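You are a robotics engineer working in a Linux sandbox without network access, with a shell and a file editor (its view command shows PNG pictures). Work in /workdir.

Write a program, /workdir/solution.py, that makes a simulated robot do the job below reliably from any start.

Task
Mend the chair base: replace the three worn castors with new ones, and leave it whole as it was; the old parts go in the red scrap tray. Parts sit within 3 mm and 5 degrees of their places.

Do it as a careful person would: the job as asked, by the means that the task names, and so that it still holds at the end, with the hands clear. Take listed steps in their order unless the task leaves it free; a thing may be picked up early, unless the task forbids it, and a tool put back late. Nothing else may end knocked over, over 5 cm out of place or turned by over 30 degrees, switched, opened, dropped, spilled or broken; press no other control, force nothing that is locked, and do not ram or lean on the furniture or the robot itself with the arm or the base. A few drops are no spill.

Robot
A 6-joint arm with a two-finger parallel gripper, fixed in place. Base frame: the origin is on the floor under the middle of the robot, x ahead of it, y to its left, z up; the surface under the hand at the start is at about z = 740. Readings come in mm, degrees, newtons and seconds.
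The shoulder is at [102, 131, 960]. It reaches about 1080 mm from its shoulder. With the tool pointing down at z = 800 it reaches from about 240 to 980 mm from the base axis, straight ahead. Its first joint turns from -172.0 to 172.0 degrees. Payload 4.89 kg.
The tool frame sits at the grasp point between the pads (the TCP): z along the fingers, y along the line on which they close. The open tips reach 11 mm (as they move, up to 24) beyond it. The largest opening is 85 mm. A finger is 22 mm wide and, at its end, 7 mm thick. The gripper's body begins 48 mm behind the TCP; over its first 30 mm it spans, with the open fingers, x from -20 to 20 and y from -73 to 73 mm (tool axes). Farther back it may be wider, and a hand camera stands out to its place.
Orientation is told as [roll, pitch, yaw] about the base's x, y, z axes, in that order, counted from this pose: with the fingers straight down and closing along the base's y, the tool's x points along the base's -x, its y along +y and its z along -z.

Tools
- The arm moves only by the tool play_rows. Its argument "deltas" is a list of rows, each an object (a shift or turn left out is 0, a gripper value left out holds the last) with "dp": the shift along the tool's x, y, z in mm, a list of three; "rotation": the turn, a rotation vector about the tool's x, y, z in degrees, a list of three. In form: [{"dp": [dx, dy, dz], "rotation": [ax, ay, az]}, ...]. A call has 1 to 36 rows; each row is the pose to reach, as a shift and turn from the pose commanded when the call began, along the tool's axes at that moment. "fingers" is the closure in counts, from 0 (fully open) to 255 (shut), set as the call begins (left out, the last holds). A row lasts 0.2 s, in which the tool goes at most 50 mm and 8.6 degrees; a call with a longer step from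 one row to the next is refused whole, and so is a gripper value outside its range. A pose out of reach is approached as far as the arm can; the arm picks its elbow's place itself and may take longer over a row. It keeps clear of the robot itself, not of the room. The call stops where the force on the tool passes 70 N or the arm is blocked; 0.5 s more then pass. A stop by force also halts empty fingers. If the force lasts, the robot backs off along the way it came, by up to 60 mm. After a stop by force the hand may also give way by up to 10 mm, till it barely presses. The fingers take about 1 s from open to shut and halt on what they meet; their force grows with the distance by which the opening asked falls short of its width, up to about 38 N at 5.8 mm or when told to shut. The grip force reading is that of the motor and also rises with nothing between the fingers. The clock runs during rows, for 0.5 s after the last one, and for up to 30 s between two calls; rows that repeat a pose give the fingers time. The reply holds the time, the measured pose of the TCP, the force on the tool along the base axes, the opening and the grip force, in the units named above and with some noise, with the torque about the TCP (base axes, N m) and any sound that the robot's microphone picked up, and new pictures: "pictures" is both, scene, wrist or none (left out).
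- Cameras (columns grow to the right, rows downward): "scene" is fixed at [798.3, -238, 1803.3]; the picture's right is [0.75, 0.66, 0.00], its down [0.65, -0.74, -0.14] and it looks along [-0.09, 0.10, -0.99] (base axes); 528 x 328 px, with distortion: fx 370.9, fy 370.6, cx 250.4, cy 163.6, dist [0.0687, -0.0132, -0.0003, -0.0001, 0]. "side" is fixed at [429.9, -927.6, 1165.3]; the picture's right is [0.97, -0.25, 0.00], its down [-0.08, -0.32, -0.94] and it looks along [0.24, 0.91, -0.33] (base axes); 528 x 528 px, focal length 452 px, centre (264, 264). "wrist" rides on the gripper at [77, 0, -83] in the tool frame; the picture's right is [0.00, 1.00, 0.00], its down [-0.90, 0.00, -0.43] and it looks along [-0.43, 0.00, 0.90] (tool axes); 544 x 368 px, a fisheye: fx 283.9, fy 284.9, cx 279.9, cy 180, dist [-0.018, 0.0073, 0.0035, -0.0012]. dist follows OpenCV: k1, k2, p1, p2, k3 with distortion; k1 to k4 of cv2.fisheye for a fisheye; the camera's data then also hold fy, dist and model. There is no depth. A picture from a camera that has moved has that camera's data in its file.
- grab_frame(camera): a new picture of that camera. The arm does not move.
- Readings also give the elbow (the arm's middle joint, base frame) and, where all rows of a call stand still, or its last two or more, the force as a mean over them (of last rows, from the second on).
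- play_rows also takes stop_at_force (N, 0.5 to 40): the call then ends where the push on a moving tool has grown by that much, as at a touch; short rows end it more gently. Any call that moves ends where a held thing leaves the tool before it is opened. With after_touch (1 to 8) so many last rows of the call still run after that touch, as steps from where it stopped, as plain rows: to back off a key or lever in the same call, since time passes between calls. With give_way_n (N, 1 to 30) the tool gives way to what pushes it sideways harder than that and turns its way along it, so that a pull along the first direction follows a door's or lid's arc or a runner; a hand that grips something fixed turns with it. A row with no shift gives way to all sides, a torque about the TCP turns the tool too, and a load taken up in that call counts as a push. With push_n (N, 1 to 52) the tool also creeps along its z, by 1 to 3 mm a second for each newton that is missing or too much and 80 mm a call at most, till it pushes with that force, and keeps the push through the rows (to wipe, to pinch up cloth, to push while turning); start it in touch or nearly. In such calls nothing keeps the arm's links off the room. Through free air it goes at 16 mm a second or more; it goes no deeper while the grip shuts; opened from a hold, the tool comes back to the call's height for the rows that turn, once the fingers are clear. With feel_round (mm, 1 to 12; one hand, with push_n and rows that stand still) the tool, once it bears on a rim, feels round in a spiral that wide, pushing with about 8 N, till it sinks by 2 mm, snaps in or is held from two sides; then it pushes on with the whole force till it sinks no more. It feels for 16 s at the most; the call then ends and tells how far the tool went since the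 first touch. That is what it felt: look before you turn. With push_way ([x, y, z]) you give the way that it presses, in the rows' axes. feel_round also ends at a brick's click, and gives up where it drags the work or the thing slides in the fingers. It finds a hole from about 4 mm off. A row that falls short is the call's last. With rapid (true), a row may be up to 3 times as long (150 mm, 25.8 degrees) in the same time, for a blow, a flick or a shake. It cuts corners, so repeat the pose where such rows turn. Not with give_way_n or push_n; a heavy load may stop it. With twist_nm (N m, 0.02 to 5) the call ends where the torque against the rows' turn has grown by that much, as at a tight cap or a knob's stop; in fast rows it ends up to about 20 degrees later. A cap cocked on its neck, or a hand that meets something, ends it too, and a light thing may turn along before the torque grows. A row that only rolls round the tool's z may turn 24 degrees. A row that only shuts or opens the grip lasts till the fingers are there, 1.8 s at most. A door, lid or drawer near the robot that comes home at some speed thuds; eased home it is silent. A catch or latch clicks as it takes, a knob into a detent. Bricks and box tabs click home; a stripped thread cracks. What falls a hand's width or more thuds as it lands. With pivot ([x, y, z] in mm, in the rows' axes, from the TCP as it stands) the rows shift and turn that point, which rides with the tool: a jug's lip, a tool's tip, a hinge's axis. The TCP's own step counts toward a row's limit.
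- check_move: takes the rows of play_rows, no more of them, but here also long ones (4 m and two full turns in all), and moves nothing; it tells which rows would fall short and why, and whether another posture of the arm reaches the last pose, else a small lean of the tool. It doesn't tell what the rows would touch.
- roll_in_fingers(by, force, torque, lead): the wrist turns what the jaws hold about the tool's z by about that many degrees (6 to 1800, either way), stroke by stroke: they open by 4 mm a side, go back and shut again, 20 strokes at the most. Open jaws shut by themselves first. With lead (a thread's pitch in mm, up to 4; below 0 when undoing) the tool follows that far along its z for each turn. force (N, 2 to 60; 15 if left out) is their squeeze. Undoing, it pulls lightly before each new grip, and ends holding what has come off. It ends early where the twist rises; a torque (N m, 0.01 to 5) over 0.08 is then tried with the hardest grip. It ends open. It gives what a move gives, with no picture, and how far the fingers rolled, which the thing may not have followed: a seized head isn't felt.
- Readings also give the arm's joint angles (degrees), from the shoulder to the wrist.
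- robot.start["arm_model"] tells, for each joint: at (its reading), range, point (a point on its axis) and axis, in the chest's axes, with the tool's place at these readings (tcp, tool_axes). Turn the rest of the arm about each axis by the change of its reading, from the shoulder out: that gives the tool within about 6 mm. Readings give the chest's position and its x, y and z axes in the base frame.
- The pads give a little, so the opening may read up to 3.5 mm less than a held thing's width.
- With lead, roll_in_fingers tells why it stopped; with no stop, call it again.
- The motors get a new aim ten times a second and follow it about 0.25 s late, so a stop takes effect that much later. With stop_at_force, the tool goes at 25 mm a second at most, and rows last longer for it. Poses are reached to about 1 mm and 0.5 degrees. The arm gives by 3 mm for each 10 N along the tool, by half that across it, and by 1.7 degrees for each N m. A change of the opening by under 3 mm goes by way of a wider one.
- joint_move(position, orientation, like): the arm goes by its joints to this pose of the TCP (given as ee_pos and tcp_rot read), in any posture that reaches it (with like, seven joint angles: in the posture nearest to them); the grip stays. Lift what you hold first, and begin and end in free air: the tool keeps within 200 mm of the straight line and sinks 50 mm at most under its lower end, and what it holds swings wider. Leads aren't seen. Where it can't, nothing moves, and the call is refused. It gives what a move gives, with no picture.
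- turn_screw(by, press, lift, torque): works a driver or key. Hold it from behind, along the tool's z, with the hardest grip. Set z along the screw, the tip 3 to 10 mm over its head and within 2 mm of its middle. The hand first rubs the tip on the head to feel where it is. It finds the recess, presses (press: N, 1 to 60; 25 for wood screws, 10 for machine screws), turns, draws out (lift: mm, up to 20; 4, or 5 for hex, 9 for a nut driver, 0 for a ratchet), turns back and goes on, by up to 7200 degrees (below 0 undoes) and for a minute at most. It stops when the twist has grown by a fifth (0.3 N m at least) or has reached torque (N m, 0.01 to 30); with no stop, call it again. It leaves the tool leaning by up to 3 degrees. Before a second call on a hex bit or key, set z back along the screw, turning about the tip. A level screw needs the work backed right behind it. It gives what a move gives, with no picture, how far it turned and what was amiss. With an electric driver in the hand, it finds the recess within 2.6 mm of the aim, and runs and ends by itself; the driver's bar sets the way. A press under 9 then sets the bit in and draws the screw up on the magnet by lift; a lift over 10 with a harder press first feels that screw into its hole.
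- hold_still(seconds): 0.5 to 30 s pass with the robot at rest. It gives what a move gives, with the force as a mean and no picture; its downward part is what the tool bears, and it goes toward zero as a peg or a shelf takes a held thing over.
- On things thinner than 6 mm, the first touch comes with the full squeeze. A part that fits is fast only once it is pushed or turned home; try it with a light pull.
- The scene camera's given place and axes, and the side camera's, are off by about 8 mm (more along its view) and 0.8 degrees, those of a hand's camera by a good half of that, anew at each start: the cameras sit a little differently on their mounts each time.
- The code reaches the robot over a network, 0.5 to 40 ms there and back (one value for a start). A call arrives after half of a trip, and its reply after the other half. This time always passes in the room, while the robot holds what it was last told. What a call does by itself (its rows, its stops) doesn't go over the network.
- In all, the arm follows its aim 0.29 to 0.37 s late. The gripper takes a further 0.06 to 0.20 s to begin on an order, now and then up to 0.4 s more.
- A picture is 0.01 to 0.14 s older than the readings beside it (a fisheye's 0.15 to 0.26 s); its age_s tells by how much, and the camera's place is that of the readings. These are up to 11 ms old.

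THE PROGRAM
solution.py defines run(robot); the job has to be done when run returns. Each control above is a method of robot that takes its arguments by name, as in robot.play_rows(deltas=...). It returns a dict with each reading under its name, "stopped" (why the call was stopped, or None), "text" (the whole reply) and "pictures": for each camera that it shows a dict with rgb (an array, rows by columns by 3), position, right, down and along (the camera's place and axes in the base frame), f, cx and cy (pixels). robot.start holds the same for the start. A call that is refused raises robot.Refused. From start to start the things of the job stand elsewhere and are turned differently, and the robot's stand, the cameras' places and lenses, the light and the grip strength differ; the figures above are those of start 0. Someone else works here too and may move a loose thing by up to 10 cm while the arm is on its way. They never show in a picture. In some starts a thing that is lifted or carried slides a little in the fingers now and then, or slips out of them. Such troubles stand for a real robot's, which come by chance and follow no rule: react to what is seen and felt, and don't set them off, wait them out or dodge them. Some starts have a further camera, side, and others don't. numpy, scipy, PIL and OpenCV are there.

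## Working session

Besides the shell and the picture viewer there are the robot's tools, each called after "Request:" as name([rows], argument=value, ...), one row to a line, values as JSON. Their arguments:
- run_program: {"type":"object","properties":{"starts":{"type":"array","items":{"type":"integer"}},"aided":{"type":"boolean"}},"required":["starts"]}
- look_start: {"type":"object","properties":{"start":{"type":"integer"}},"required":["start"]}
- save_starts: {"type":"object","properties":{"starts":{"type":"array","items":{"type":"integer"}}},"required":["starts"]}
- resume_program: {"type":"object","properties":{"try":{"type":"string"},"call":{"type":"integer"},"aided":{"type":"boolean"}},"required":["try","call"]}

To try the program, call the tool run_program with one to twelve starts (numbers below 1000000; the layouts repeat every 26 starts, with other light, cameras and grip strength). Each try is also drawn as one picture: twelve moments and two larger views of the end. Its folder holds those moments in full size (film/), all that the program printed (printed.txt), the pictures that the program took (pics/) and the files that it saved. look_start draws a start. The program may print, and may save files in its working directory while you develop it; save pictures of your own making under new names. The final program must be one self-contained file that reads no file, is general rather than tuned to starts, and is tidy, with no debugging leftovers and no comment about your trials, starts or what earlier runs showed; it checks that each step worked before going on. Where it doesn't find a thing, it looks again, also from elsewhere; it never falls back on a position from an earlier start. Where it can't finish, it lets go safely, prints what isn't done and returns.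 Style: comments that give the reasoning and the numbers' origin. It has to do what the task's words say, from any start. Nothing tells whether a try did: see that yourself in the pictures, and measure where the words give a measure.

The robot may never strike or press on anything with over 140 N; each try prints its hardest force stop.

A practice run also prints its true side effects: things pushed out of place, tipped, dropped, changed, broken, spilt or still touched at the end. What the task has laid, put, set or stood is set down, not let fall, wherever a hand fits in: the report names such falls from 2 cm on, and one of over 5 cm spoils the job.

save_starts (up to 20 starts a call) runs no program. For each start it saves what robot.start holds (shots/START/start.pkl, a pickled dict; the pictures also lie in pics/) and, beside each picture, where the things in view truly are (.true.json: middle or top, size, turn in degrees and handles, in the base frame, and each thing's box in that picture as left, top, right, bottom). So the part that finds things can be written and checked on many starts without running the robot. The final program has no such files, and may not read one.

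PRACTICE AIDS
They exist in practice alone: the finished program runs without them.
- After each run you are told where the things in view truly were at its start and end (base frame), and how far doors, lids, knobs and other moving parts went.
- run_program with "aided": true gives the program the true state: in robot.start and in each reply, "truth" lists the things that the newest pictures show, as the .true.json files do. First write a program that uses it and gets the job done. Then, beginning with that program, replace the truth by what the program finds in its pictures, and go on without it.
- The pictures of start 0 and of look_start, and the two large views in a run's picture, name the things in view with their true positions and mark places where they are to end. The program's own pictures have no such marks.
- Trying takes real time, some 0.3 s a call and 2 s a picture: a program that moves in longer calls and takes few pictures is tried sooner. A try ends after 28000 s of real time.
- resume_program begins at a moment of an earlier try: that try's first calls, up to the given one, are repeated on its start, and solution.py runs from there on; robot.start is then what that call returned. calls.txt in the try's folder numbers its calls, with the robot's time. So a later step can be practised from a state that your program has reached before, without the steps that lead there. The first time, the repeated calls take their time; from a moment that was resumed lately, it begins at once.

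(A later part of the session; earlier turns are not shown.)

```bash
cd /workdir; cat src/s5_scene.py
```

```text
# ---------------------------------------------------------------- the work place

class Scene:
    """What is known of the table and the things on it, and the moves that look at them."""

    def __init__(self, arm):
        self.arm = arm
        self.stand = placed(STAND, pose(arm.kinematics.base))
        self.base = self.tray = self.rack = None
        self.castors = []       # all castors but the one in the hand
        self.taken = None       # the castor last taken; it is in the hand while arm.held is set
        self.seats = []         # the pose of each socket's castor as it was found
        self.worn_count = 0
        self.top = None         # the space over the table
        self.bare = None        # open places on the table
        self.mishaps = []       # tool poses at which something went wrong

    @property
    def table(self):
        return TABLE if self.base is None else self.base.place[2]

    def seat_of(self, castor):
        """The seat whose socket the castor's stem stands in, or None."""
        tip = apply(castor.pose, STEM_TIP)
        return next((s for s in self.seats if np.linalg.norm(apply(s, STEM_TIP) - tip) < STEM_DEPTH), None)

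    def sits_well(self, castor):
        """Within the task's 3 mm and 5 degrees of its seat, less what a measurement may be off."""
        seat = self.seat_of(castor)
        return seat is not None and bool(np.less(apart(castor.pose, seat), (2.5, 4)).all())

    def in_tray(self, place):
        """Whether a castor with its axle at this place lies in the tray, and not on its rim."""
        return bool((abs(apply(inverse(self.tray.pose), place)) < TRAY + (-15, -15, 20)).all())

    def missing(self, shape):
        """How many such castors are not accounted for."""
        known = self.castors + [self.taken] * (self.arm.held is not None)
        return (len(self.seats) if shape is NEW_SHAPE else self.worn_count) - sum(c.shape is shape for c in known)

    def bodies(self, skip=None):
        return [b for b in (self.base, self.tray, self.rack, *self.castors) if b is not None and b is not skip]

    def solids(self, skip=None):
        """What hides things. The tray is open, so its walls stand in for its outline."""
        walls = [Solid(s.corners, Solid.WARM, s.faces) for s in self.tray.obstacles()] if self.tray else []
        return self.stand + [s for b in self.bodies(skip) for s in (walls if b is self.tray else b.solids())]

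    def obstacles(self, skip=None):
        return self.stand[:2] + [s for b in self.bodies(skip) for s in b.obstacles()]

    def room(self, poses):
        return self.arm.room(poses, self.arm.width, self.obstacles(), self.table, self.arm.held)

    def strain(self, tools):
        """A cost for each tool pose: for leaning, for nearness to a joint's limit or a mishap, and for straying.

        The room is known to be free only over the table, so the wrist is best kept within 560 mm of
        the hub. A cost of 1 is about what a second grasp is worth.
        """
        _, spare, links = self.arm.kinematics.solve(tools)
        lean = np.degrees(np.arccos(np.clip(-tools[:, 2, 2], -1, 1)))
        wrist = links[:, :5]
        stray = (np.linalg.norm(wrist[..., :2] - self.base.place[:2], axis=2) + wrist[..., 3]).max(1)
        cost = 0.5 * (lean / 55) ** 2 + np.maximum(12 - spare, 0) / 15 + np.maximum(stray - 560, 0) / 15
        for T in self.mishaps:
            near = np.linalg.norm(tools[:, :3, 3] - T[:3, 3], axis=1) < 25
            cost += 0.7 * near * (tools[:, :3, 2] @ T[:3, 2] > 0.93) * (abs(tools[:, :3, 1] @ T[:3, 1]) > 0.93)
        return np.where((spare > 4) & (lean < 73), cost, np.inf)

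    def effort(self, tools):
        """Roughly the seconds that it takes to get to each of the poses."""
        q = self.arm.kinematics.solve(np.concatenate([[self.arm.aim], tools]))[0]
        distance = np.linalg.norm(tools[:, :3, 3] - self.arm.aim[:3, 3], axis=1)
        return np.maximum(abs(q[1:] - q[0]).max(1) / 40, distance / 200)

    def route(self, start, goal, width, held=None, skip=None, clearances=(18, 11)):
        """A way from start to goal, or None: the stations in the open, from the first to the last.

        An end that lies close to something is joined to the open by a straight line.
        """
        room = functools.partial(self.arm.room, width=width, solids=self.obstacles(skip), table=self.table, held=held)
        if room([goal])[0] < 0:
            return None

        def exits(T):
            gap = room([T])[0]
            if gap > 20:
                return [T]
            found = []
            for way in (Z, -T[:3, 2], unit(Z - T[:3, 2])):
                line = [shifted(T, far * way) for far in range(8, 161, 8)]
                gaps = room(line)
                gaps = gaps[np.minimum.accumulate(gaps) > min(gap - 1.5, 4)]
                if len(gaps):
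                    end = np.minimum(gaps, 21).argmax()
                    found.append((min(gaps[end], 21) + gaps[:end + 1].min() / 10, line[end]))
            return [T for _, T in sorted(found, key=lambda pair: -pair[0])] + [T]

        def free(way, clear):
            path = self.arm.kinematics.path(way)
            # Loose things may have been moved, so away from its ends the way stays above them all.
            floor = np.min([T[2, 3] - 1 + 0.5 * np.linalg.norm(path[:, :2, 3] - T[:2, 3], axis=1)
                            for T in (way[0], way[-1])], axis=0)
            return (path[:, 2, 3] >= np.minimum(floor, self.table + 118)).all() and room(path).min() > clear

        def over(a, b):
            low, high = sorted((a[2, 3], b[2, 3]))
            yield [a, b]
            for height in sorted([high, *(h for h in self.table + np.arange(120, 400, 30) if h > low + 10)]):
                yield [a] + [shifted(T, max(height - T[2, 3], 0) * Z) for T in (a, b)] + [b]

        def inwards(ends, clear):
            hub = self.base.place if self.base else goal[:3, 3]
            inward = unit((self.arm.kinematics.base - hub) * (1, 1, 0))
            middle = pose(hub * (1, 1, 0) + 60 * inward + (self.table + 260) * Z,
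                          turn(bearing(-inward) * Z) @ Arm.DOWN)
            steps = np.random.default_rng(0).uniform((-70, -70, 0, -15, -15, 0), (70, 70, 110, 15, 15, 0), (40, 6))
            ways = ([T, nudged(T, step), middle] for step in [np.zeros(6), *steps] for T in ends)
            return next((way for way in ways if free(way, clear)), None)

        starts, goals = exits(start), exits(goal)
        for clear in clearances:
            firsts, lasts = ([T for T, gap in zip(ends, room(ends)) if gap > clear] for ends in (starts, goals))
            for a, b in itertools.product(firsts[:2], lasts[:2]):
                for way in over(a, b):
                    if free(way, clear):
                        return way
            # At the end of its reach the arm cannot rise, so there the way leads in over the base first.
            there = lasts and inwards(firsts, clear)
            back = there and inwards(lasts, clear)
            if back:
                return there + back[1::-1]
        return None

    def travel(self, *goals):
        """Goes to the first of the goals to which there is a free way.

        It feels its way where things are near, and from 90 mm over the table down, where a thing
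        that someone has moved could be.
        """
        arm = self.arm
        for goal in goals:
            way = self.route(arm.aim, goal, arm.width, arm.held, clearances=(18, 11, 6))
            if way is None:
                continue
            if way[0] is not arm.aim:
                arm.go(way[:1], speed=25, guard=10)
            path = arm.kinematics.path(way)
            last = max(np.flatnonzero(lowest(path, arm.balls(arm.width, arm.held)) > self.table + 90), default=0)
            if last > 0:
                arm.go(path[1:last + 1], speed=200 if arm.held is None else 140)
            if last < len(path) - 1 or way[-1] is not goal:
                arm.go([*path[last + 1:], goal], speed=25, guard=10)
            return
        raise Trouble('there is no free way')

    # ------------------------------------------------------------ looking

    def view(self, of_held=False):
        view = self.arm.view(of_held=of_held)
        view.white = table_colour(view, self.base)
        return view

    def viewpoints(self, target, distance):
        """Tool poses, clear of everything, from which the hand camera faces the target."""
        ways = [Z] + [np.cos(np.radians(e)) * heading(a) + np.sin(np.radians(e)) * Z
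                      for e, step in ((75, 45), (60, 30), (47, 20), (35, 20)) for a in range(0, 360, step)]
        cameras = []
        for way in ways:
            for angle in range(0, 360, 30):
                right = unit(np.cross(-way, np.cross(heading(angle), -way)))
                # The target sits 8 degrees above the picture's middle, away from the fingers.
                axes = np.column_stack([right, np.cross(-way, right), -way]) @ turn(-8 * X)
                cameras.append(pose(target + distance * way, axes))
        cameras = np.array(cameras)
        tools = cameras @ inverse(self.arm.camera)
        ok = (tools[:, 2, 2] < -0.6) & (tools[:, 2, 3] > self.table + 112) & (self.strain(tools) < 0.9)
        if ok.any():
            ok[ok] = self.room(tools[ok]) > 24
        return tools[ok], cameras[ok]

    def look_from(self, tools, merits):
        """A picture from the best of the poses that can be got to."""
        self.travel(*tools[np.argsort(-merits)[:8]])
        return self.view()

    def look_round(self, target, count, distance=230, skip=None, views=()):
        """More pictures of the target, from well-spread directions in which little hides it."""
        views = list(views)
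        tools, cameras = (np.concatenate(part) for part in
                          zip(*(self.viewpoints(target, distance + more) for more in (0, 70))))
        if len(tools) == 0:
            return self.look_round(target, count, distance + 140, skip, views) if distance < 450 else views
        eyes, each = np.unique(cameras[:, :3, 3].round(), axis=0, return_inverse=True)
        solids = self.solids(skip)
        dark = [s for s in solids if s.tone in (Solid.DARK, None)]
        points = target + np.concatenate([box(*[(-22, 0, 22)] * 3), lathe([(42, 0)], sides=8)])
        shown = []
        for eye in eyes:
            rays, far = unit(points - eye), np.linalg.norm(points - eye, axis=1)
            free, on_dark = first_hit(solids, eye, rays) > far - 15, np.isfinite(first_hit(dark, eye, rays))
            shown.append(np.mean(free * (1 - 0.7 * on_dark)) * (distance / far.mean()) ** 0.5)
        ways = unit(cameras[:, :3, 3] - target)
        for _ in range(count):
            nearest = np.max([ways @ unit(v.eye - target) for v in views] or [0 * ways[:, 0]], axis=0)
            spread = np.minimum(np.degrees(np.arccos(np.clip(nearest, -1, 1))) / 50, 1)
            views.append(self.look_from(tools, np.array(shown)[each.ravel()] * spread - 0.04 * self.effort(tools)))
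        return views

    def overview(self, turned=0.0):
        """A picture from above each gap between the legs, or above each leg if turned by 36.

        The hand faces outwards for each, which shows the table's rim and the camera's mounting error.
        """
        views = []
        far_side = bearing(self.base.place)
        for angle in far_side + np.sort((bearing(self.base.pose[:3, 0]) + 36 + turned - far_side + 72 * np.arange(5)) % 360):
            out = heading(angle)
            target = self.base.place + 210 * out
            tools, cameras = self.viewpoints(target, 400)
            if len(tools):
                steep = unit(cameras[:, :3, 3] - target) @ unit(Z + 0.2 * out)
                views.append(self.look_from(tools, 4 * steep - cameras[:, :3, 1] @ out - 0.03 * self.effort(tools)))
        return views

    def find_base(self):
        """Finds the chair base in the fixed camera, and makes sure of it from above."""
        for aside in (0, 1, -1):
            if aside:
                # The arm may have hidden it.
                self.base = None
                self.travel(pose(480 * heading(55 * aside) + (TABLE + 380) * Z, turn(55 * aside * Z) @ Arm.DOWN))
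            for _, T in find_star(self.arm.view('scene'), (0, 0), 1200, TABLE, 2):
                self.base = Body(T, BASE_SHAPE)
                tools, cameras = self.viewpoints(T[:3, 3], 460)
                if len(tools) == 0:
                    continue
                view = self.look_from(tools, -3 * cameras[:, 2, 2] - 0.03 * self.effort(tools))
                self.base.pose = find_star(view, T[:3, 3], 330, TABLE)[0][1]
                fit([self.base], [view], [], (8, 5, 3), ON_TABLE)
                share, count = support(self.base, [view], [], 2.5)
                if share > 0.45 and count > 150:
                    return view
        raise Trouble('the chair base was not found')

    def find_all_seated(self, views):
        places = apply(self.base.pose, [LEG_LENGTH * heading(72 * k) + SEATED * Z for k in range(5)])
        return [c for c in (find_seated(place, views, self.base.solids()) for place in places) if c is not None]

    def survey(self):
        """Measures the base and the hand camera's mount together, and notes how each castor sits."""
        views = [self.find_base()] + self.overview()
        for turned in (36, 18, None):
            fit([self.base], views, [], (6, 4, 3, 2), UPRIGHT, True)
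            self.castors = self.find_all_seated(views)
            if len(self.castors) == 5 and sum(c.worn for c in self.castors) == 3:
                break
            if turned is None:
                raise Trouble('three worn and two good castors were not made out on the base')
            views += self.overview(turned)
        # From above, height cannot be told from the camera's offset; slanting close views settle it.
        nearest = min(self.castors, key=lambda c: np.linalg.norm(c.place[:2]))
        views += self.look_round(nearest.place - 20 * Z, 3, 220, nearest)
        fit([self.base] + self.castors, views, [], (4, 3, 2, 2), UPRIGHT, True)
        for castor in self.castors:
            # The socket's place is known better from the whole base than from one castor.
            angle = bearing(apply(inverse(self.base.pose), apply(castor.pose, STEM_TIP)))
            socket = apply(self.base.pose, LEG_LENGTH * heading(72 * round(angle / 72)) + SEATED * Z)
            self.seats.append(pose(socket, castor.pose[:3, :3]) @ pose(-STEM_X * X))
        self.worn_count = sum(c.worn for c in self.castors)
        self.top = find_top(views, self.base.place, self.solids())
        return views

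    def take_stock(self):
        """Finds everything anew. Where something is missing, it looks from above the legs as well."""
        views = self.overview() if self.seats else self.survey()
        self.check_seats(views)
        grid = plane(self.base.place, 660, 6, self.table)
        for again in (False, True):
            if again:
                views += self.overview(36)
            self.tray = self.rack = None
            self.tray, self.rack = [find_block(views, grid, self.top, self.solids(), *looks) for looks in (
                (is_red, TRAY, TRAY_SHAPE, TRAY_BULK), (is_wood, RACK, RACK_SHAPE, None))]
            self.find_loose(views, grid)
            if self.tray and self.rack and self.missing(NEW_SHAPE) <= 0 and self.missing(WORN_SHAPE) <= 0:
                break
        if self.tray is None:
            raise Trouble('the tray was not found')
        grid = grid[::4, ::4]
        share, seen = colour_map(views, grid, is_bare, self.solids())
        self.bare = grid[(share > 0.6) & (seen > 1) & (self.top.distance(grid) < -70)
                         & (np.linalg.norm(grid - self.base.place, axis=-1) < 440)]

    def check_seats(self, views):
        """Finds what each socket holds; it takes a closer look at whatever is not as expected."""
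        for seat in self.seats:
            place = apply(seat, STEM_X * X)
            known = next((c for c in self.castors if self.seat_of(c) is seat), None)
            seen = find_seated(place, views, self.base.solids())
            if (known or seen) and not (known and seen and seen.worn == known.worn and self.sits_well(seen)):
                seen = find_seated(place, views + self.look_round(place, 3, skip=known), self.base.solids(), (0, 7, 14))
            self.castors = [c for c in self.castors + [seen] if c is not known and c is not None]

    def seeing(self, views, place):
        return [view for view in views if view.sees(place[None], self.base.solids())[0]]

    def find_loose(self, views, grid):
        """Finds the loose castors: where they were, where the pictures suggest one, and where one was lost."""
        lost = []
        for castor in [c for c in self.castors if self.seat_of(c) is None]:
            solids = in_line(self.solids(castor), views, castor.place)
            worth, seen = fitted(castor.shape, castor.pose, views, solids, self.table)
            if worth > 0.65:
                castor.pose = seen.pose
            else:
                self.castors.remove(castor)
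                lost.append(castor)
        for shape in (NEW_SHAPE, WORN_SHAPE):
            tried = []
            while self.missing(shape) > 0 and len(tried) < 8:
                places = itertools.chain(itertools.islice(spots(shape, views, grid, self.top, self.solids()), 6),
                                         (c.place for c in lost if c.shape is shape))
                done = tried + [c.place for c in self.castors]
                spot = next((p for p in places if cdist([p], done).min(initial=np.inf) > 32), None)
                if spot is None:
                    break
                tried.append(spot)
                near = self.seeing(views, spot)
                worth, castor = find_castor(shape, spot, near, self.solids(), self.table) if len(near) > 2 else (0, None)
                if worth < 0.7:
                    worth, castor = find_castor(shape, spot, near + self.look_round(spot, 3), self.solids(), self.table)
                if worth > 0.55 and cdist([castor.place], [c.place for c in self.castors]).min(initial=np.inf) > 35:
                    self.castors.append(castor)

    def measure(self, castor):
        """Measures a loose castor from close by, and returns the pictures."""
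        views = []
        for count, enough in ((2, 0.7), (1, 0.65), (1, 0.55)):
            views = self.look_round(castor.place, count, skip=castor, views=views)
            worth, seen = find_castor(castor.shape, castor.place, views, self.solids(castor), self.table, castor.pose)
            if worth > enough:
                castor.pose = seen.pose
                return views
            if worth < 0.3:
                break
        raise Trouble('a castor is not where it was expected')

    def confirm(self, castor, views):
        """A last look before the hand closes in on a loose castor, since it may have been moved."""
        view = self.view()
        solids = in_line(self.solids(castor), [view], castor.place)
        share, count = support(castor, [view], solids)
        if share < 0.4 and count > 30:
            raise Trouble('a castor is no longer where it was')
        fit([castor], views + [view], self.solids(castor), (3, 2))

    def confirm_tray(self):
        """The same for the tray: its outline is there, and it is red within."""
        view = self.view()
        others = [s for b in self.bodies(self.tray) for s in b.solids()]
        within = apply(self.tray.pose, box(np.arange(-130, 131, 10), np.arange(-55, 56, 10), [TRAY[2]]))
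        within = within[view.sees(within)]
        within = within[np.isinf(first_hit(others, view.eye, unit(within - view.eye)))]
        red = is_red(view.sample(view.rgb, view.pixels(within)) / view.white)
        share, count = support(self.tray, [view], others, 3)
        if (share < 0.55 and count > 40) or (~red).sum() > 0.3 * len(red) + 5:
            raise Trouble('the tray is no longer where it was')

    def measure_held(self):
        """Finds how the castor sits between the fingers, where it may have slid."""
        castor, view, tool = self.taken, self.view(of_held=True), self.arm.pose
        castor.pose = tool @ self.arm.held
        share = find_held(castor, view, tool, in_line(self.solids(), [view], castor.place))
        self.arm.held = inverse(tool) @ castor.pose
        return share
```

```bash
cd /workdir; cat src/s6_plan.py
```

```text
# ---------------------------------------------------------------- planning

Grip = collections.namedtuple('Grip', 'tool width cost back angle', defaults=(0, 0))    # tool: in the castor's frame
Plan = collections.namedtuple('Plan', 'cost grip opening way_out target way_in')
STAND_OFF = 60.0        # the hand comes in, and leaves, along its own axis over this length
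HOVER = 50.0            # a carried castor pauses this far short of its place
LET_GO = 8              # the fingers open by this much to leave a castor
SURE = 0.9              # grips that cost less than this hold a castor steadily enough to fit it
# Ways to lay a castor down: axes, height, and a cost that grows as the stem points less downwards.
LYING = ([(lying(tilt, 0), height, cost) for (tilt, height), cost in zip(RESTS.items(), (0, 0.3, 1, 1.5))]
         + [(lying(0, 0, lean), CASTOR_WIDTH / 2, 0.6) for lean in (90, -90)])


@functools.lru_cache(maxsize=None)
def grips():
    """Ways to hold a castor. Across the wheels' faces is best, across the hood's two lips next.

    Across the treads or on the stem it may swivel, but those grips let the hand into tight corners.
    """
    pinches = [(Y, 0 * Z, 46, 10, (0, 7, 14, 21), 0.0), (X, -3 * Z, 60, 10, (0, 6, 11), 0.55)]
    rims = np.concatenate([s.corners for s in NEW_SHAPE[:3]])
    for angle in range(0, 180, 15):
        across = turn(angle * Y) @ X
        low, high = (rims @ across).min(), (rims @ across).max()
        pinches += [(across, across * (low + high) / 2 + y * Y, 2 * round((high - low) / 2), 15, (0, 10), 1.0)
                    for y in (-19, 0, 19)]
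        pinches += [(heading(angle), STEM_TIP + 10 * Z, 11, 15, (5, 16), 1.2)]
    found = []
    for closing, middle, width, step, backs, cost in pinches:
        first = unit(np.cross(closing, Y if abs(closing[1]) < 0.9 else X))
        for angle, side, back in itertools.product(range(0, 360, step), (1, -1), backs):
            along = turn(angle * closing) @ first
            tool = pose(middle - back * along, np.column_stack([np.cross(side * closing, along), side * closing, along]))
            # The pads, 22 mm wide and reaching 17 mm beyond the TCP, must cover part of a wheel.
            if abs(middle[1] + (14 - back) * along[1] * (middle[1] * along[1] < 0)) < 20:
                found.append(Grip(tool, width, cost + 0.3 * (back / 14) ** 2, back, angle))
    gaps = [clearance(carried(g.tool[None], hand_balls(g.width + 8)), CASTOR_BULK)[0] for g in found]
    return [grip for grip, gap in zip(found, gaps) if gap > 1.5]


def tightness(gap):
    """The cost of passing this close; parts are placed to about 1 mm, so under 2 mm is ruled out."""
    return np.where(gap > 2, 1.5 * np.exp(-(np.maximum(gap, 2) - 2) / 2.5), np.inf)


def hides_stem(grip, camera):
    """The cost of a grip in which the hand camera cannot see the stem, and so misjudges a swivel."""
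    eye = (grip.tool @ camera)[:3, 3]
    return 0.5 * np.isfinite(first_hit(NEW_SHAPE[:5], eye, unit(STEM_TIP + 6 * Z - eye)[None])[0])


def fits_after(poses, grip_of, ways):
    """For castors resting in the tray (in its frame): whether the second can be brought in after the first.

    Seen from above, one that lies there is a 55 x 46 mm block, 59 mm high, with a stem that reaches
    55 mm from the axle. It is given 3 mm all round, on a map of 3 mm cells.
    """
    columns, rows = np.arange(-144, 145, 3), np.arange(-69, 70, 3)
    cells = box(columns, rows, [0])
    taken, swept = np.zeros((2, len(poses), len(cells)), np.float32)
    for k, (T, grip, way) in enumerate(zip(poses, grip_of, ways)):
        local = (cells - T[:3, 3]) @ turn(bearing(T[:3, 0]) * Z)
        taken[k] = ((abs(local[:, :2] - (2, 0)) < (30.5, 26)).all(1) | (abs(local[:, :2] - (40, 0)) < (18, 12)).all(1))
        hand = apply(T @ grip.tool, hand_balls(grip.width + LET_GO)[:, :3])
        both = np.concatenate([hand, apply(T, CASTOR_SKIN)])
        points = np.concatenate([both + far * way for far in (0, 15, 30, 45)] + [hand - 15 * (T @ grip.tool)[:3, 2]])
        points = points[(points[:, 2] < TRAY_FLOOR + 61) & (abs(points[:, :2]) < TRAY[:2]).all(1)]
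        column, row = np.round((points[:, :2] - cells[0, :2]) / 3).astype(int).T
        swept[k, column * len(rows) + row] = 1
    return taken @ swept.T == 0


PADS = balls(box((-11, 0, 11), (-7.5, 7.5), (0, 12, 24)), 0)      # the shut fingertips, in the tool frame


def pad_gaps(poses, tools):
    """The gap between the shut fingertips and a castor."""
    return clearance(carried(np.linalg.inv(poses) @ tools, PADS), CASTOR_BULK)


def slid(poses, steps):
    """Poses after steps on the ground: x, y, and a turn given as the way that a point 20 mm out goes."""
    out = poses.copy()
    out[:, :2, 3] += steps[..., :2]
    out[:, :3, :3] = turn(np.degrees(steps[..., 2:] / 20) * Z) @ poses[:, :3, :3]
    return out


def giving_way(poses, gaps_of):
    """Poses after the least such step that undoes an overlap, which is how a light thing yields to a slow push."""
    gaps = gaps_of(poses)
    slopes = np.column_stack([gaps_of(slid(poses, step)) - gaps for step in np.eye(3)])
    return slid(poses, slopes * (np.maximum(-gaps, 0) / ((slopes ** 2).sum(1) + 0.1))[:, None])


class Planner:
    """Chooses how to take a castor and where to bring it. Targets are castor poses with costs.

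    For the castor in the hand, grip is the one by which it is held, and only the landing is left to choose.
    """

    def __init__(self, scene, castor, grip=None):
        self.scene, self.castor = scene, castor
        self.obstacles = scene.obstacles(castor)
        self.grip = grip
        self.grasps = None if grip is None else [(grip.cost, grip, None)]

    def least(self, tools, moves):
        """The least gap of the hand over the moves, each a width, a rise and a way back along its axis."""
        gaps = np.full(len(tools), FAR)
        for width, rise, back in moves:
            ok = np.flatnonzero(gaps > 1)
            if len(ok):
                poses = pose(rise * Z) @ tools[ok] @ pose(-back * Z)
                gaps[ok] = np.minimum(gaps[ok], self.scene.arm.room(poses, width, self.obstacles, self.scene.table))
        return gaps

    def off_table(self, tools, width):
        """Which of the poses point downwards and keep the hand off the table: a quick first test."""
        ok = np.flatnonzero(tools[:, 2, 2] < -0.29)
        return ok[lowest(tools[ok], hand_balls(width)) > self.scene.table + 3]

    def coming_in(self, tools, width, opening):
        return self.least(tools, [(opening, 0, back) for back in np.linspace(0, STAND_OFF, 6)] + [(width, 0, 0)])

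    def castor_gaps(self, poses, but_floor=False, more=()):
        """The castor's gap at each pose. The tray's floor is no obstacle to what is to rest on it."""
        floor = self.scene.table + TRAY_FLOOR + 1 if but_floor else 0
        solids = [s for s in self.obstacles if s.high[2] > floor]
        return clearance(carried(poses, balls(CASTOR_SKIN, 0)), [*solids, *more])

    def sliding_gaps(self, poses):
        """The same for a castor moved along the ground. The tray counts whole, or its thin walls would be missed."""
        tray = [] if self.scene.in_tray(self.castor.place) else self.scene.tray.solids()
        return self.castor_gaps(poses, True, tray)

    def free_grasps(self):
        """The grips that the hand can get to, each with its cost and the opening to come in with."""
        if self.grasps is None:
            self.grasps = []
            for width in {grip.width for grip in grips()}:
                family = [grip for grip in grips() if grip.width == width]
                tools = self.castor.pose @ np.array([grip.tool for grip in family])
                costs = np.tile(self.scene.strain(tools) + [grip.cost for grip in family], (2, 1))
                # A wide opening forgives more, a narrow one needs less room.
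                for row, more, penalty in ((0, 9, 0.2), (1, 20, 0)):
                    ok = np.isfinite(costs[0])
                    costs[row, ~ok] = np.inf
                    costs[row, ok] += penalty + tightness(self.coming_in(tools[ok], width, width + more))
                self.grasps += [(cost.min(), grip, width + (9, 20)[cost.argmin()])
                                for cost, grip in zip(costs.T, family) if np.isfinite(cost.min())]
        return self.grasps

    def way_out(self, tool, grip):
        """Stations on which the held castor comes free: up, back, or first sideways from under a leg."""
        if self.grip is not None:
            return [self.scene.arm.aim]
        if self.scene.seat_of(self.castor) is not None:
            # The stem begins inside its socket, so only the hand's room counts.
            free = self.least(tool[None], [(grip.width, rise, 0) for rise in (15, 30, 45)])[0] > 2
            return [shifted(tool, 45 * Z)] if free else None
        lifted = shifted(tool, 3 * Z)
        ways = [[shifted(tool, 50 * Z)]] + [[lifted, shifted(lifted, 55 * unit(rise * Z - tool[:3, 2]))] for rise in (1, 0)]
        ways += [[lifted, shifted(lifted, far * heading(a)), shifted(lifted, far * heading(a) + 50 * Z)]
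                 for far in (15, 30, 55) for a in range(0, 360, 30)]
        best = (1.0, None)
        for way in ways:
            path = self.scene.arm.kinematics.path([tool] + way, gap=6)
            gaps = self.sliding_gaps(path @ inverse(grip.tool))
            # It may begin in touch with something, but has to come away from it.
            gone = np.linalg.norm(path[:, :3, 3] - tool[:3, 3], axis=1)
            spare = (gaps - np.minimum(gaps[0] - 4 + 0.15 * gone, 0)).min()
            if spare > best[0]:
                spare = min(spare, self.least(path, [(grip.width, 0, 0)]).min() - 0.5)
                best = max(best, (spare, way), key=lambda pair: pair[0])
            if best[0] > 3.5:
                break
        return best[1]

    def setting_down(self, poses, grip):
        """For each target: the least gap in bringing the castor there and leaving, and the way it comes from.

        It comes straight down, or else along the hand's own axis, which gets it under a leg.
        """
        tools = poses @ grip.tool
        gaps = self.coming_in(tools, grip.width, grip.width + LET_GO)
        ways = np.tile(Z, (len(poses), 1))
        ok = np.flatnonzero(gaps > 2)
        if len(ok):
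            down = self.least(tools[ok], [(grip.width, rise, 0) for rise in (15, 30, 45, 60)])
            slant = np.full(len(ok), FAR)
            for far in (20, 40, 60):
                down = np.minimum(down, 2 + self.castor_gaps(pose((far + 10) * Z) @ poses[ok]))
                slant = np.minimum(slant, self.castor_gaps(tools[ok] @ pose(-far * Z) @ inverse(grip.tool), True))
            # A stem has to go in upright.
            slanted = (slant > down) & (down < np.minimum(gaps[ok], 6)) & (poses[ok, 2, 2] < 0.99)
            gaps[ok] = np.minimum(gaps[ok], np.where(slanted, slant, down))
            ways[ok[slanted]] = -tools[ok[slanted], :3, 2]
        return gaps, ways

    def landing(self, grip, targets, limit=np.inf):
        """The cost, pose and way in of the best target that this grip can bring a castor to."""
        poses, costs = targets
        tools = poses @ grip.tool
        ok = self.off_table(tools, grip.width + LET_GO)
        best = (limit, None, None)
        if len(ok) == 0:
            return best
        poses, tools = poses[ok], tools[ok]
        costs = costs[ok] + self.scene.strain(tools) + 0.02 * self.scene.effort(tools)
        order = np.argsort(costs)
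        for first in range(0, min(len(order), 400), 25):
            some = order[first:first + 25]
            some = some[costs[some] < best[0] - 0.1]
            if len(some) == 0:
                break
            gaps, ways = self.setting_down(poses[some], grip)
            total = costs[some] + tightness(gaps)
            if total.min() < best[0]:
                best = (total.min(), poses[some[total.argmin()]], ways[total.argmin()])
        return best

    def plan(self, targets, extra=lambda grip: 0.0):
        """The cheapest grasp from which the castor gets to one of the targets; None if there is none."""
        options = [(cost + extra(grip), grip, opening) for cost, grip, opening in self.free_grasps()]
        best = Plan(np.inf, None, None, None, None, None)
        for count, (cost, grip, opening) in enumerate(sorted(options, key=lambda option: option[0])):
            # The longer the search has gone on, the more a further option has to promise.
            if cost + targets[1].min(initial=np.inf) >= best.cost - 0.01 * count:
                break
            more, target, way_in = self.landing(grip, targets, best.cost - cost)
            way_out = None if target is None else self.way_out(self.castor.pose @ grip.tool, grip)
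            if way_out and self.scene.route(way_out[-1], shifted(target, HOVER * way_in) @ grip.tool, grip.width,
                                            inverse(grip.tool), self.castor):
                best = Plan(cost + more, grip, opening, way_out, target, way_in)
        return best if best.grip else None

    def free_seats(self):
        taken = [self.scene.seat_of(c) for c in self.scene.castors if c is not self.castor]
        seats = [seat for seat in self.scene.seats if not any(seat is other for other in taken)]
        return np.array(seats).reshape(-1, 4, 4), np.zeros(len(seats))

    def resting(self, places, costs, yaws, rests, gap):
        """Targets: the castor at rest on each place in each attitude, where nothing is within gap of it."""
        turned = np.array([pose(height * Z, turn(yaw * Z) @ axes) for axes, height, _ in rests for yaw in yaws])
        poses = (np.array([pose(p) for p in places]).reshape(-1, 1, 4, 4) @ turned).reshape(-1, 4, 4)
        costs = np.add.outer(costs, np.repeat([cost for *_, cost in rests], len(yaws))).ravel()
        gaps = self.castor_gaps(poses, True) - gap
        return poses[gaps > 0], costs[gaps > 0] + 0.5 * np.exp(-gaps[gaps > 0] / 4)

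    def tray_places(self, rests, raised=0):
        tray = self.scene.tray
        places = box(np.arange(-102, 103, 8.5), np.arange(-32, 33, 8), [TRAY_FLOOR + raised])
        return self.resting(apply(tray.pose, places), np.zeros(len(places)),
                            bearing(tray.pose[:3, 0]) + np.arange(0, 360, 22.5), rests, 2.5)

    def packed(self, to_come):
        """Places on the tray's floor, stem down. Those that leave most choice to the castors to come cost least."""
        tray = self.scene.tray
        poses, costs = self.tray_places(LYING[:1])
        # How easily the hand gets to each place is judged with a few grips across the faces.
        samples = [Grip(pose(axes=turn(angle * Y) @ turn(side * Z) @ Arm.DOWN) @ pose(-21 * Z), 46, 0)
                   for angle in (40, 20, 0, 70) for side in (0, 180)]
        ease, easiest, ways = np.zeros(len(poses)), np.zeros(len(poses), int), np.zeros((len(poses), 3))
        for k, grip in enumerate(samples):
            cost = costs + self.scene.strain(poses @ grip.tool)
            todo = np.flatnonzero(np.exp(-cost) > 2 * ease + 0.01)
            if len(todo):
                gaps, way = self.setting_down(poses[todo], grip)
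                new = np.exp(-cost[todo] - tightness(gaps))
                better, todo = new > ease[todo], todo[new > ease[todo]]
                ease[todo], easiest[todo], ways[todo] = new[better], k, way[better]
        ok = ease > 0
        if to_come == 0 or not ok.any():
            return poses[ok], costs[ok]
        # then[i, j] weighs place j once i is taken; the sum over all sequels measures the choice left.
        then = ease[ok].astype(np.float32) * fits_after(
            inverse(tray.pose) @ poses[ok], [samples[k] for k in easiest[ok]], ways[ok] @ tray.pose[:3, :3])
        choice = then.sum(1) + 1e-3
        if to_come > 1:
            choice = 1e-3 * choice + ((then @ then.T) * then).sum(1)
        return poses[ok], costs[ok] - 0.5 * np.log(choice / choice.max())

    def table_places(self):
        """Open places on the table, within easy reach, from which a castor can be taken anew."""
        places = self.scene.bare
        gaps = np.min([s.distance(places + height * Z) for s in self.obstacles for height in (20, 80, 140)], axis=0)
        reach = np.linalg.norm(places[:, :2], axis=1)
        costs = (np.maximum(95 - gaps, 0) / 30 + np.maximum(abs(reach - 620) - 130, 0) / 100
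                 + np.linalg.norm(places - self.castor.place, axis=1) / 600)
        chosen = []
        for k in np.argsort(costs):
            if len(chosen) < 12 and all(np.linalg.norm(places[k] - places[other]) > 60 for other in chosen):
                chosen.append(k)
        rests = LYING
        if self.grip is not None:
            # Failing all else, it is let down just as it hangs in the upright hand.
            axes = Arm.DOWN @ self.grip.tool[:3, :3].T
            rests = rests + [(axes, -(CASTOR_SKIN @ axes[2]).min(), 5)]
        return self.resting(places[chosen], costs[chosen], np.arange(0, 360, 30), rests, 10)

    def stopovers(self):
        """Places on the table for a new castor, with the cost of getting it from there into a socket.

        That is judged with every other grip of one depth; where none of them does, it takes a further stopover.
        """
        poses, costs = self.table_places()
        onward, seats = np.full(len(poses), 3.0), self.free_seats()
        for grip in [g for g in grips() if g.cost < SURE and g.back in (6, 7) and g.angle % 20 == 0]:
            cost = grip.cost + hides_stem(grip, self.scene.arm.camera) + self.landing(grip, seats, 3)[0]
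            tools = poses @ grip.tool
            ok = self.off_table(tools, grip.width + 20)
            if cost < 3 and len(ok):
                total = cost + self.scene.strain(tools[ok])
                ok, total = ok[total < onward[ok] - 0.1], total[total < onward[ok] - 0.1]
                total += tightness(self.least(tools[ok], [(grip.width + 20, 0, 0), (grip.width + 20, 0, STAND_OFF)]))
                onward[ok] = np.minimum(onward[ok], total)
        return poses, costs + onward

    def openness(self, poses):
        """How well the hand gets at a castor in each pose: by the free grips, and by the room above it."""
        above = np.stack([balls(poses[:, :3, 3] + height * Z, 35) for height in (45, 85, 125)], 1)
        total = np.full(len(poses), 0.01)
        lifts = np.min([self.castor_gaps(pose(rise * Z) @ poses) for rise in (20, 40)], axis=0) > 0
        for grip in [g for g in grips() if g.back in (6, 14, 16) and g.angle % 30 == 0]:
            ok = self.off_table(poses @ grip.tool, grip.width + 12)
            if len(ok):
                tools = poses[ok] @ grip.tool
                gaps = self.least(tools, [(grip.width + 12, 0, 0), (grip.width + 12, 0, STAND_OFF)])
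                total[ok] += np.exp(-2.5 * grip.cost - self.scene.strain(tools) - tightness(gaps - 2)) * (0.3 + lifts[ok])
        return np.log(total) + clearance(above, self.obstacles) / 12

    def fingertips(self, count=300):
        """Places for the shut fingertips, 4 mm short of the castor, with the way to push and a cost."""
        castor = self.castor
        way, lean, side, roll, rise, aside = np.random.default_rng(len(self.scene.mishaps)).uniform(
            (0, 0, 0, 0, 7, -40), (360, 1, 360, 360, 40, 40), (15000, 6)).T
        ways = heading(way).T
        tools = np.tile(pose(castor.place), (len(way), 1, 1))
        tools[:, :3, :3] = Rotation.from_euler('zyz', np.column_stack([roll, 180 - 68 * lean ** 0.5, side]), True).as_matrix()
        tools[:, :3, 3] += aside[:, None] * np.cross(Z, ways) - 18 * tools[:, :3, 2]
        tools[:, 2, 3] += apply(castor.pose, CASTOR_SKIN)[:, 2].min() + rise - lowest(tools, PADS)
        # A push high up may tip it over.
        costs = self.scene.strain(tools) + rise / 60
        ok = np.flatnonzero(np.isfinite(costs))
        ok = close = ok[pad_gaps(castor.pose, tools[ok]) < -2]
        while len(close):
            lacking = 4 - pad_gaps(castor.pose, tools[close])
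            tools[close, :3, 3] -= np.maximum(lacking, 0)[:, None] * ways[close]
            close = close[lacking > 1]
        # The hand needs room for a stroke of 15 mm at least, and has to come in past the castor too.
        ok = ok[clearance(carried(tools[ok], PADS), self.obstacles) > 2]
        ok = ok[self.least(slid(tools[ok], 15 * ways[ok]), [(0, 0, 0)]) > 2]
        fingers = hand_balls(0)[hand_balls(0)[:, 2] > -60]
        for back in (0, 15, 30):
            ok = ok[clearance(carried(tools[ok] @ pose(-back * Z), fingers), castor.obstacles()) > 2]
        costs[ok] += tightness(self.coming_in(tools[ok], 0, 0))
        ok = ok[np.isfinite(costs[ok])]
        # The ways take turns, so that the easy ones do not crowd out the others.
        ok = ok[np.lexsort((costs[ok], way[ok] // 15))]
        ok = ok[np.argsort(np.arange(len(ok)) - np.searchsorted(way[ok] // 15, way[ok] // 15))[:count]]
        return tools[ok], ways[ok], costs[ok]

    def shove(self):
        """The stroke that gets the castor furthest into the open, or None: its two ends and the castor after it.

        Each stroke is played through in steps of 3 mm, until the hand meets something or the castor jams.
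        """
        starts, ways, costs = self.fingertips()
        poses = np.tile(self.castor.pose, (len(starts), 1, 1))
        touching = min(self.sliding_gaps(self.castor.pose[None])[0], 0)
        # It stays 50 mm from the table's rim, or as far as it is now.
        rim = max(self.scene.top.distance(self.castor.place) + 1, -50)
        outcomes = {}
        for far in range(3, 91, 3):
            if len(starts) == 0:
                break
            ends = slid(starts, far * ways)
            for _ in range(2):
                poses = giving_way(poses, lambda T: pad_gaps(T, ends))
                poses = giving_way(poses, lambda T: self.sliding_gaps(T) - touching)
            gaps = self.least(ends, [(0, 0, 0)])
            ok = (gaps > 2) & (pad_gaps(poses, ends) > -3) & (self.scene.top.distance(poses[:, :3, 3]) < rim)
            starts, ends, ways, costs, poses = (values[ok] for values in (starts, ends, ways, costs, poses))
            for T, *option in zip(poses, costs + tightness(gaps[ok]) + far / 100, starts, ends):
                key = (*(T[:2, 3] // 10), bearing(T[:3, 0] + T[:3, 2]) // 20)
                outcomes[key] = min(outcomes.get(key, (np.inf,)), (*option, T), key=lambda item: item[0])
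        if not outcomes:
            return None
        costs, starts, ends, poses = map(np.array, zip(*outcomes.values()))
        gains = self.openness(poses) - self.openness(self.castor.pose[None])
        # The more it is to turn, the less sure is the forecast.
        costs += [apart(T, self.castor.pose)[1] / 50 for T in poses]
        for k in np.argsort(costs - gains)[:40]:
            if gains[k] > 0.2 and self.scene.route(self.scene.arm.aim, starts[k] @ pose(-STAND_OFF * Z), 0):
                return starts[k], ends[k], poses[k]
        return None
```

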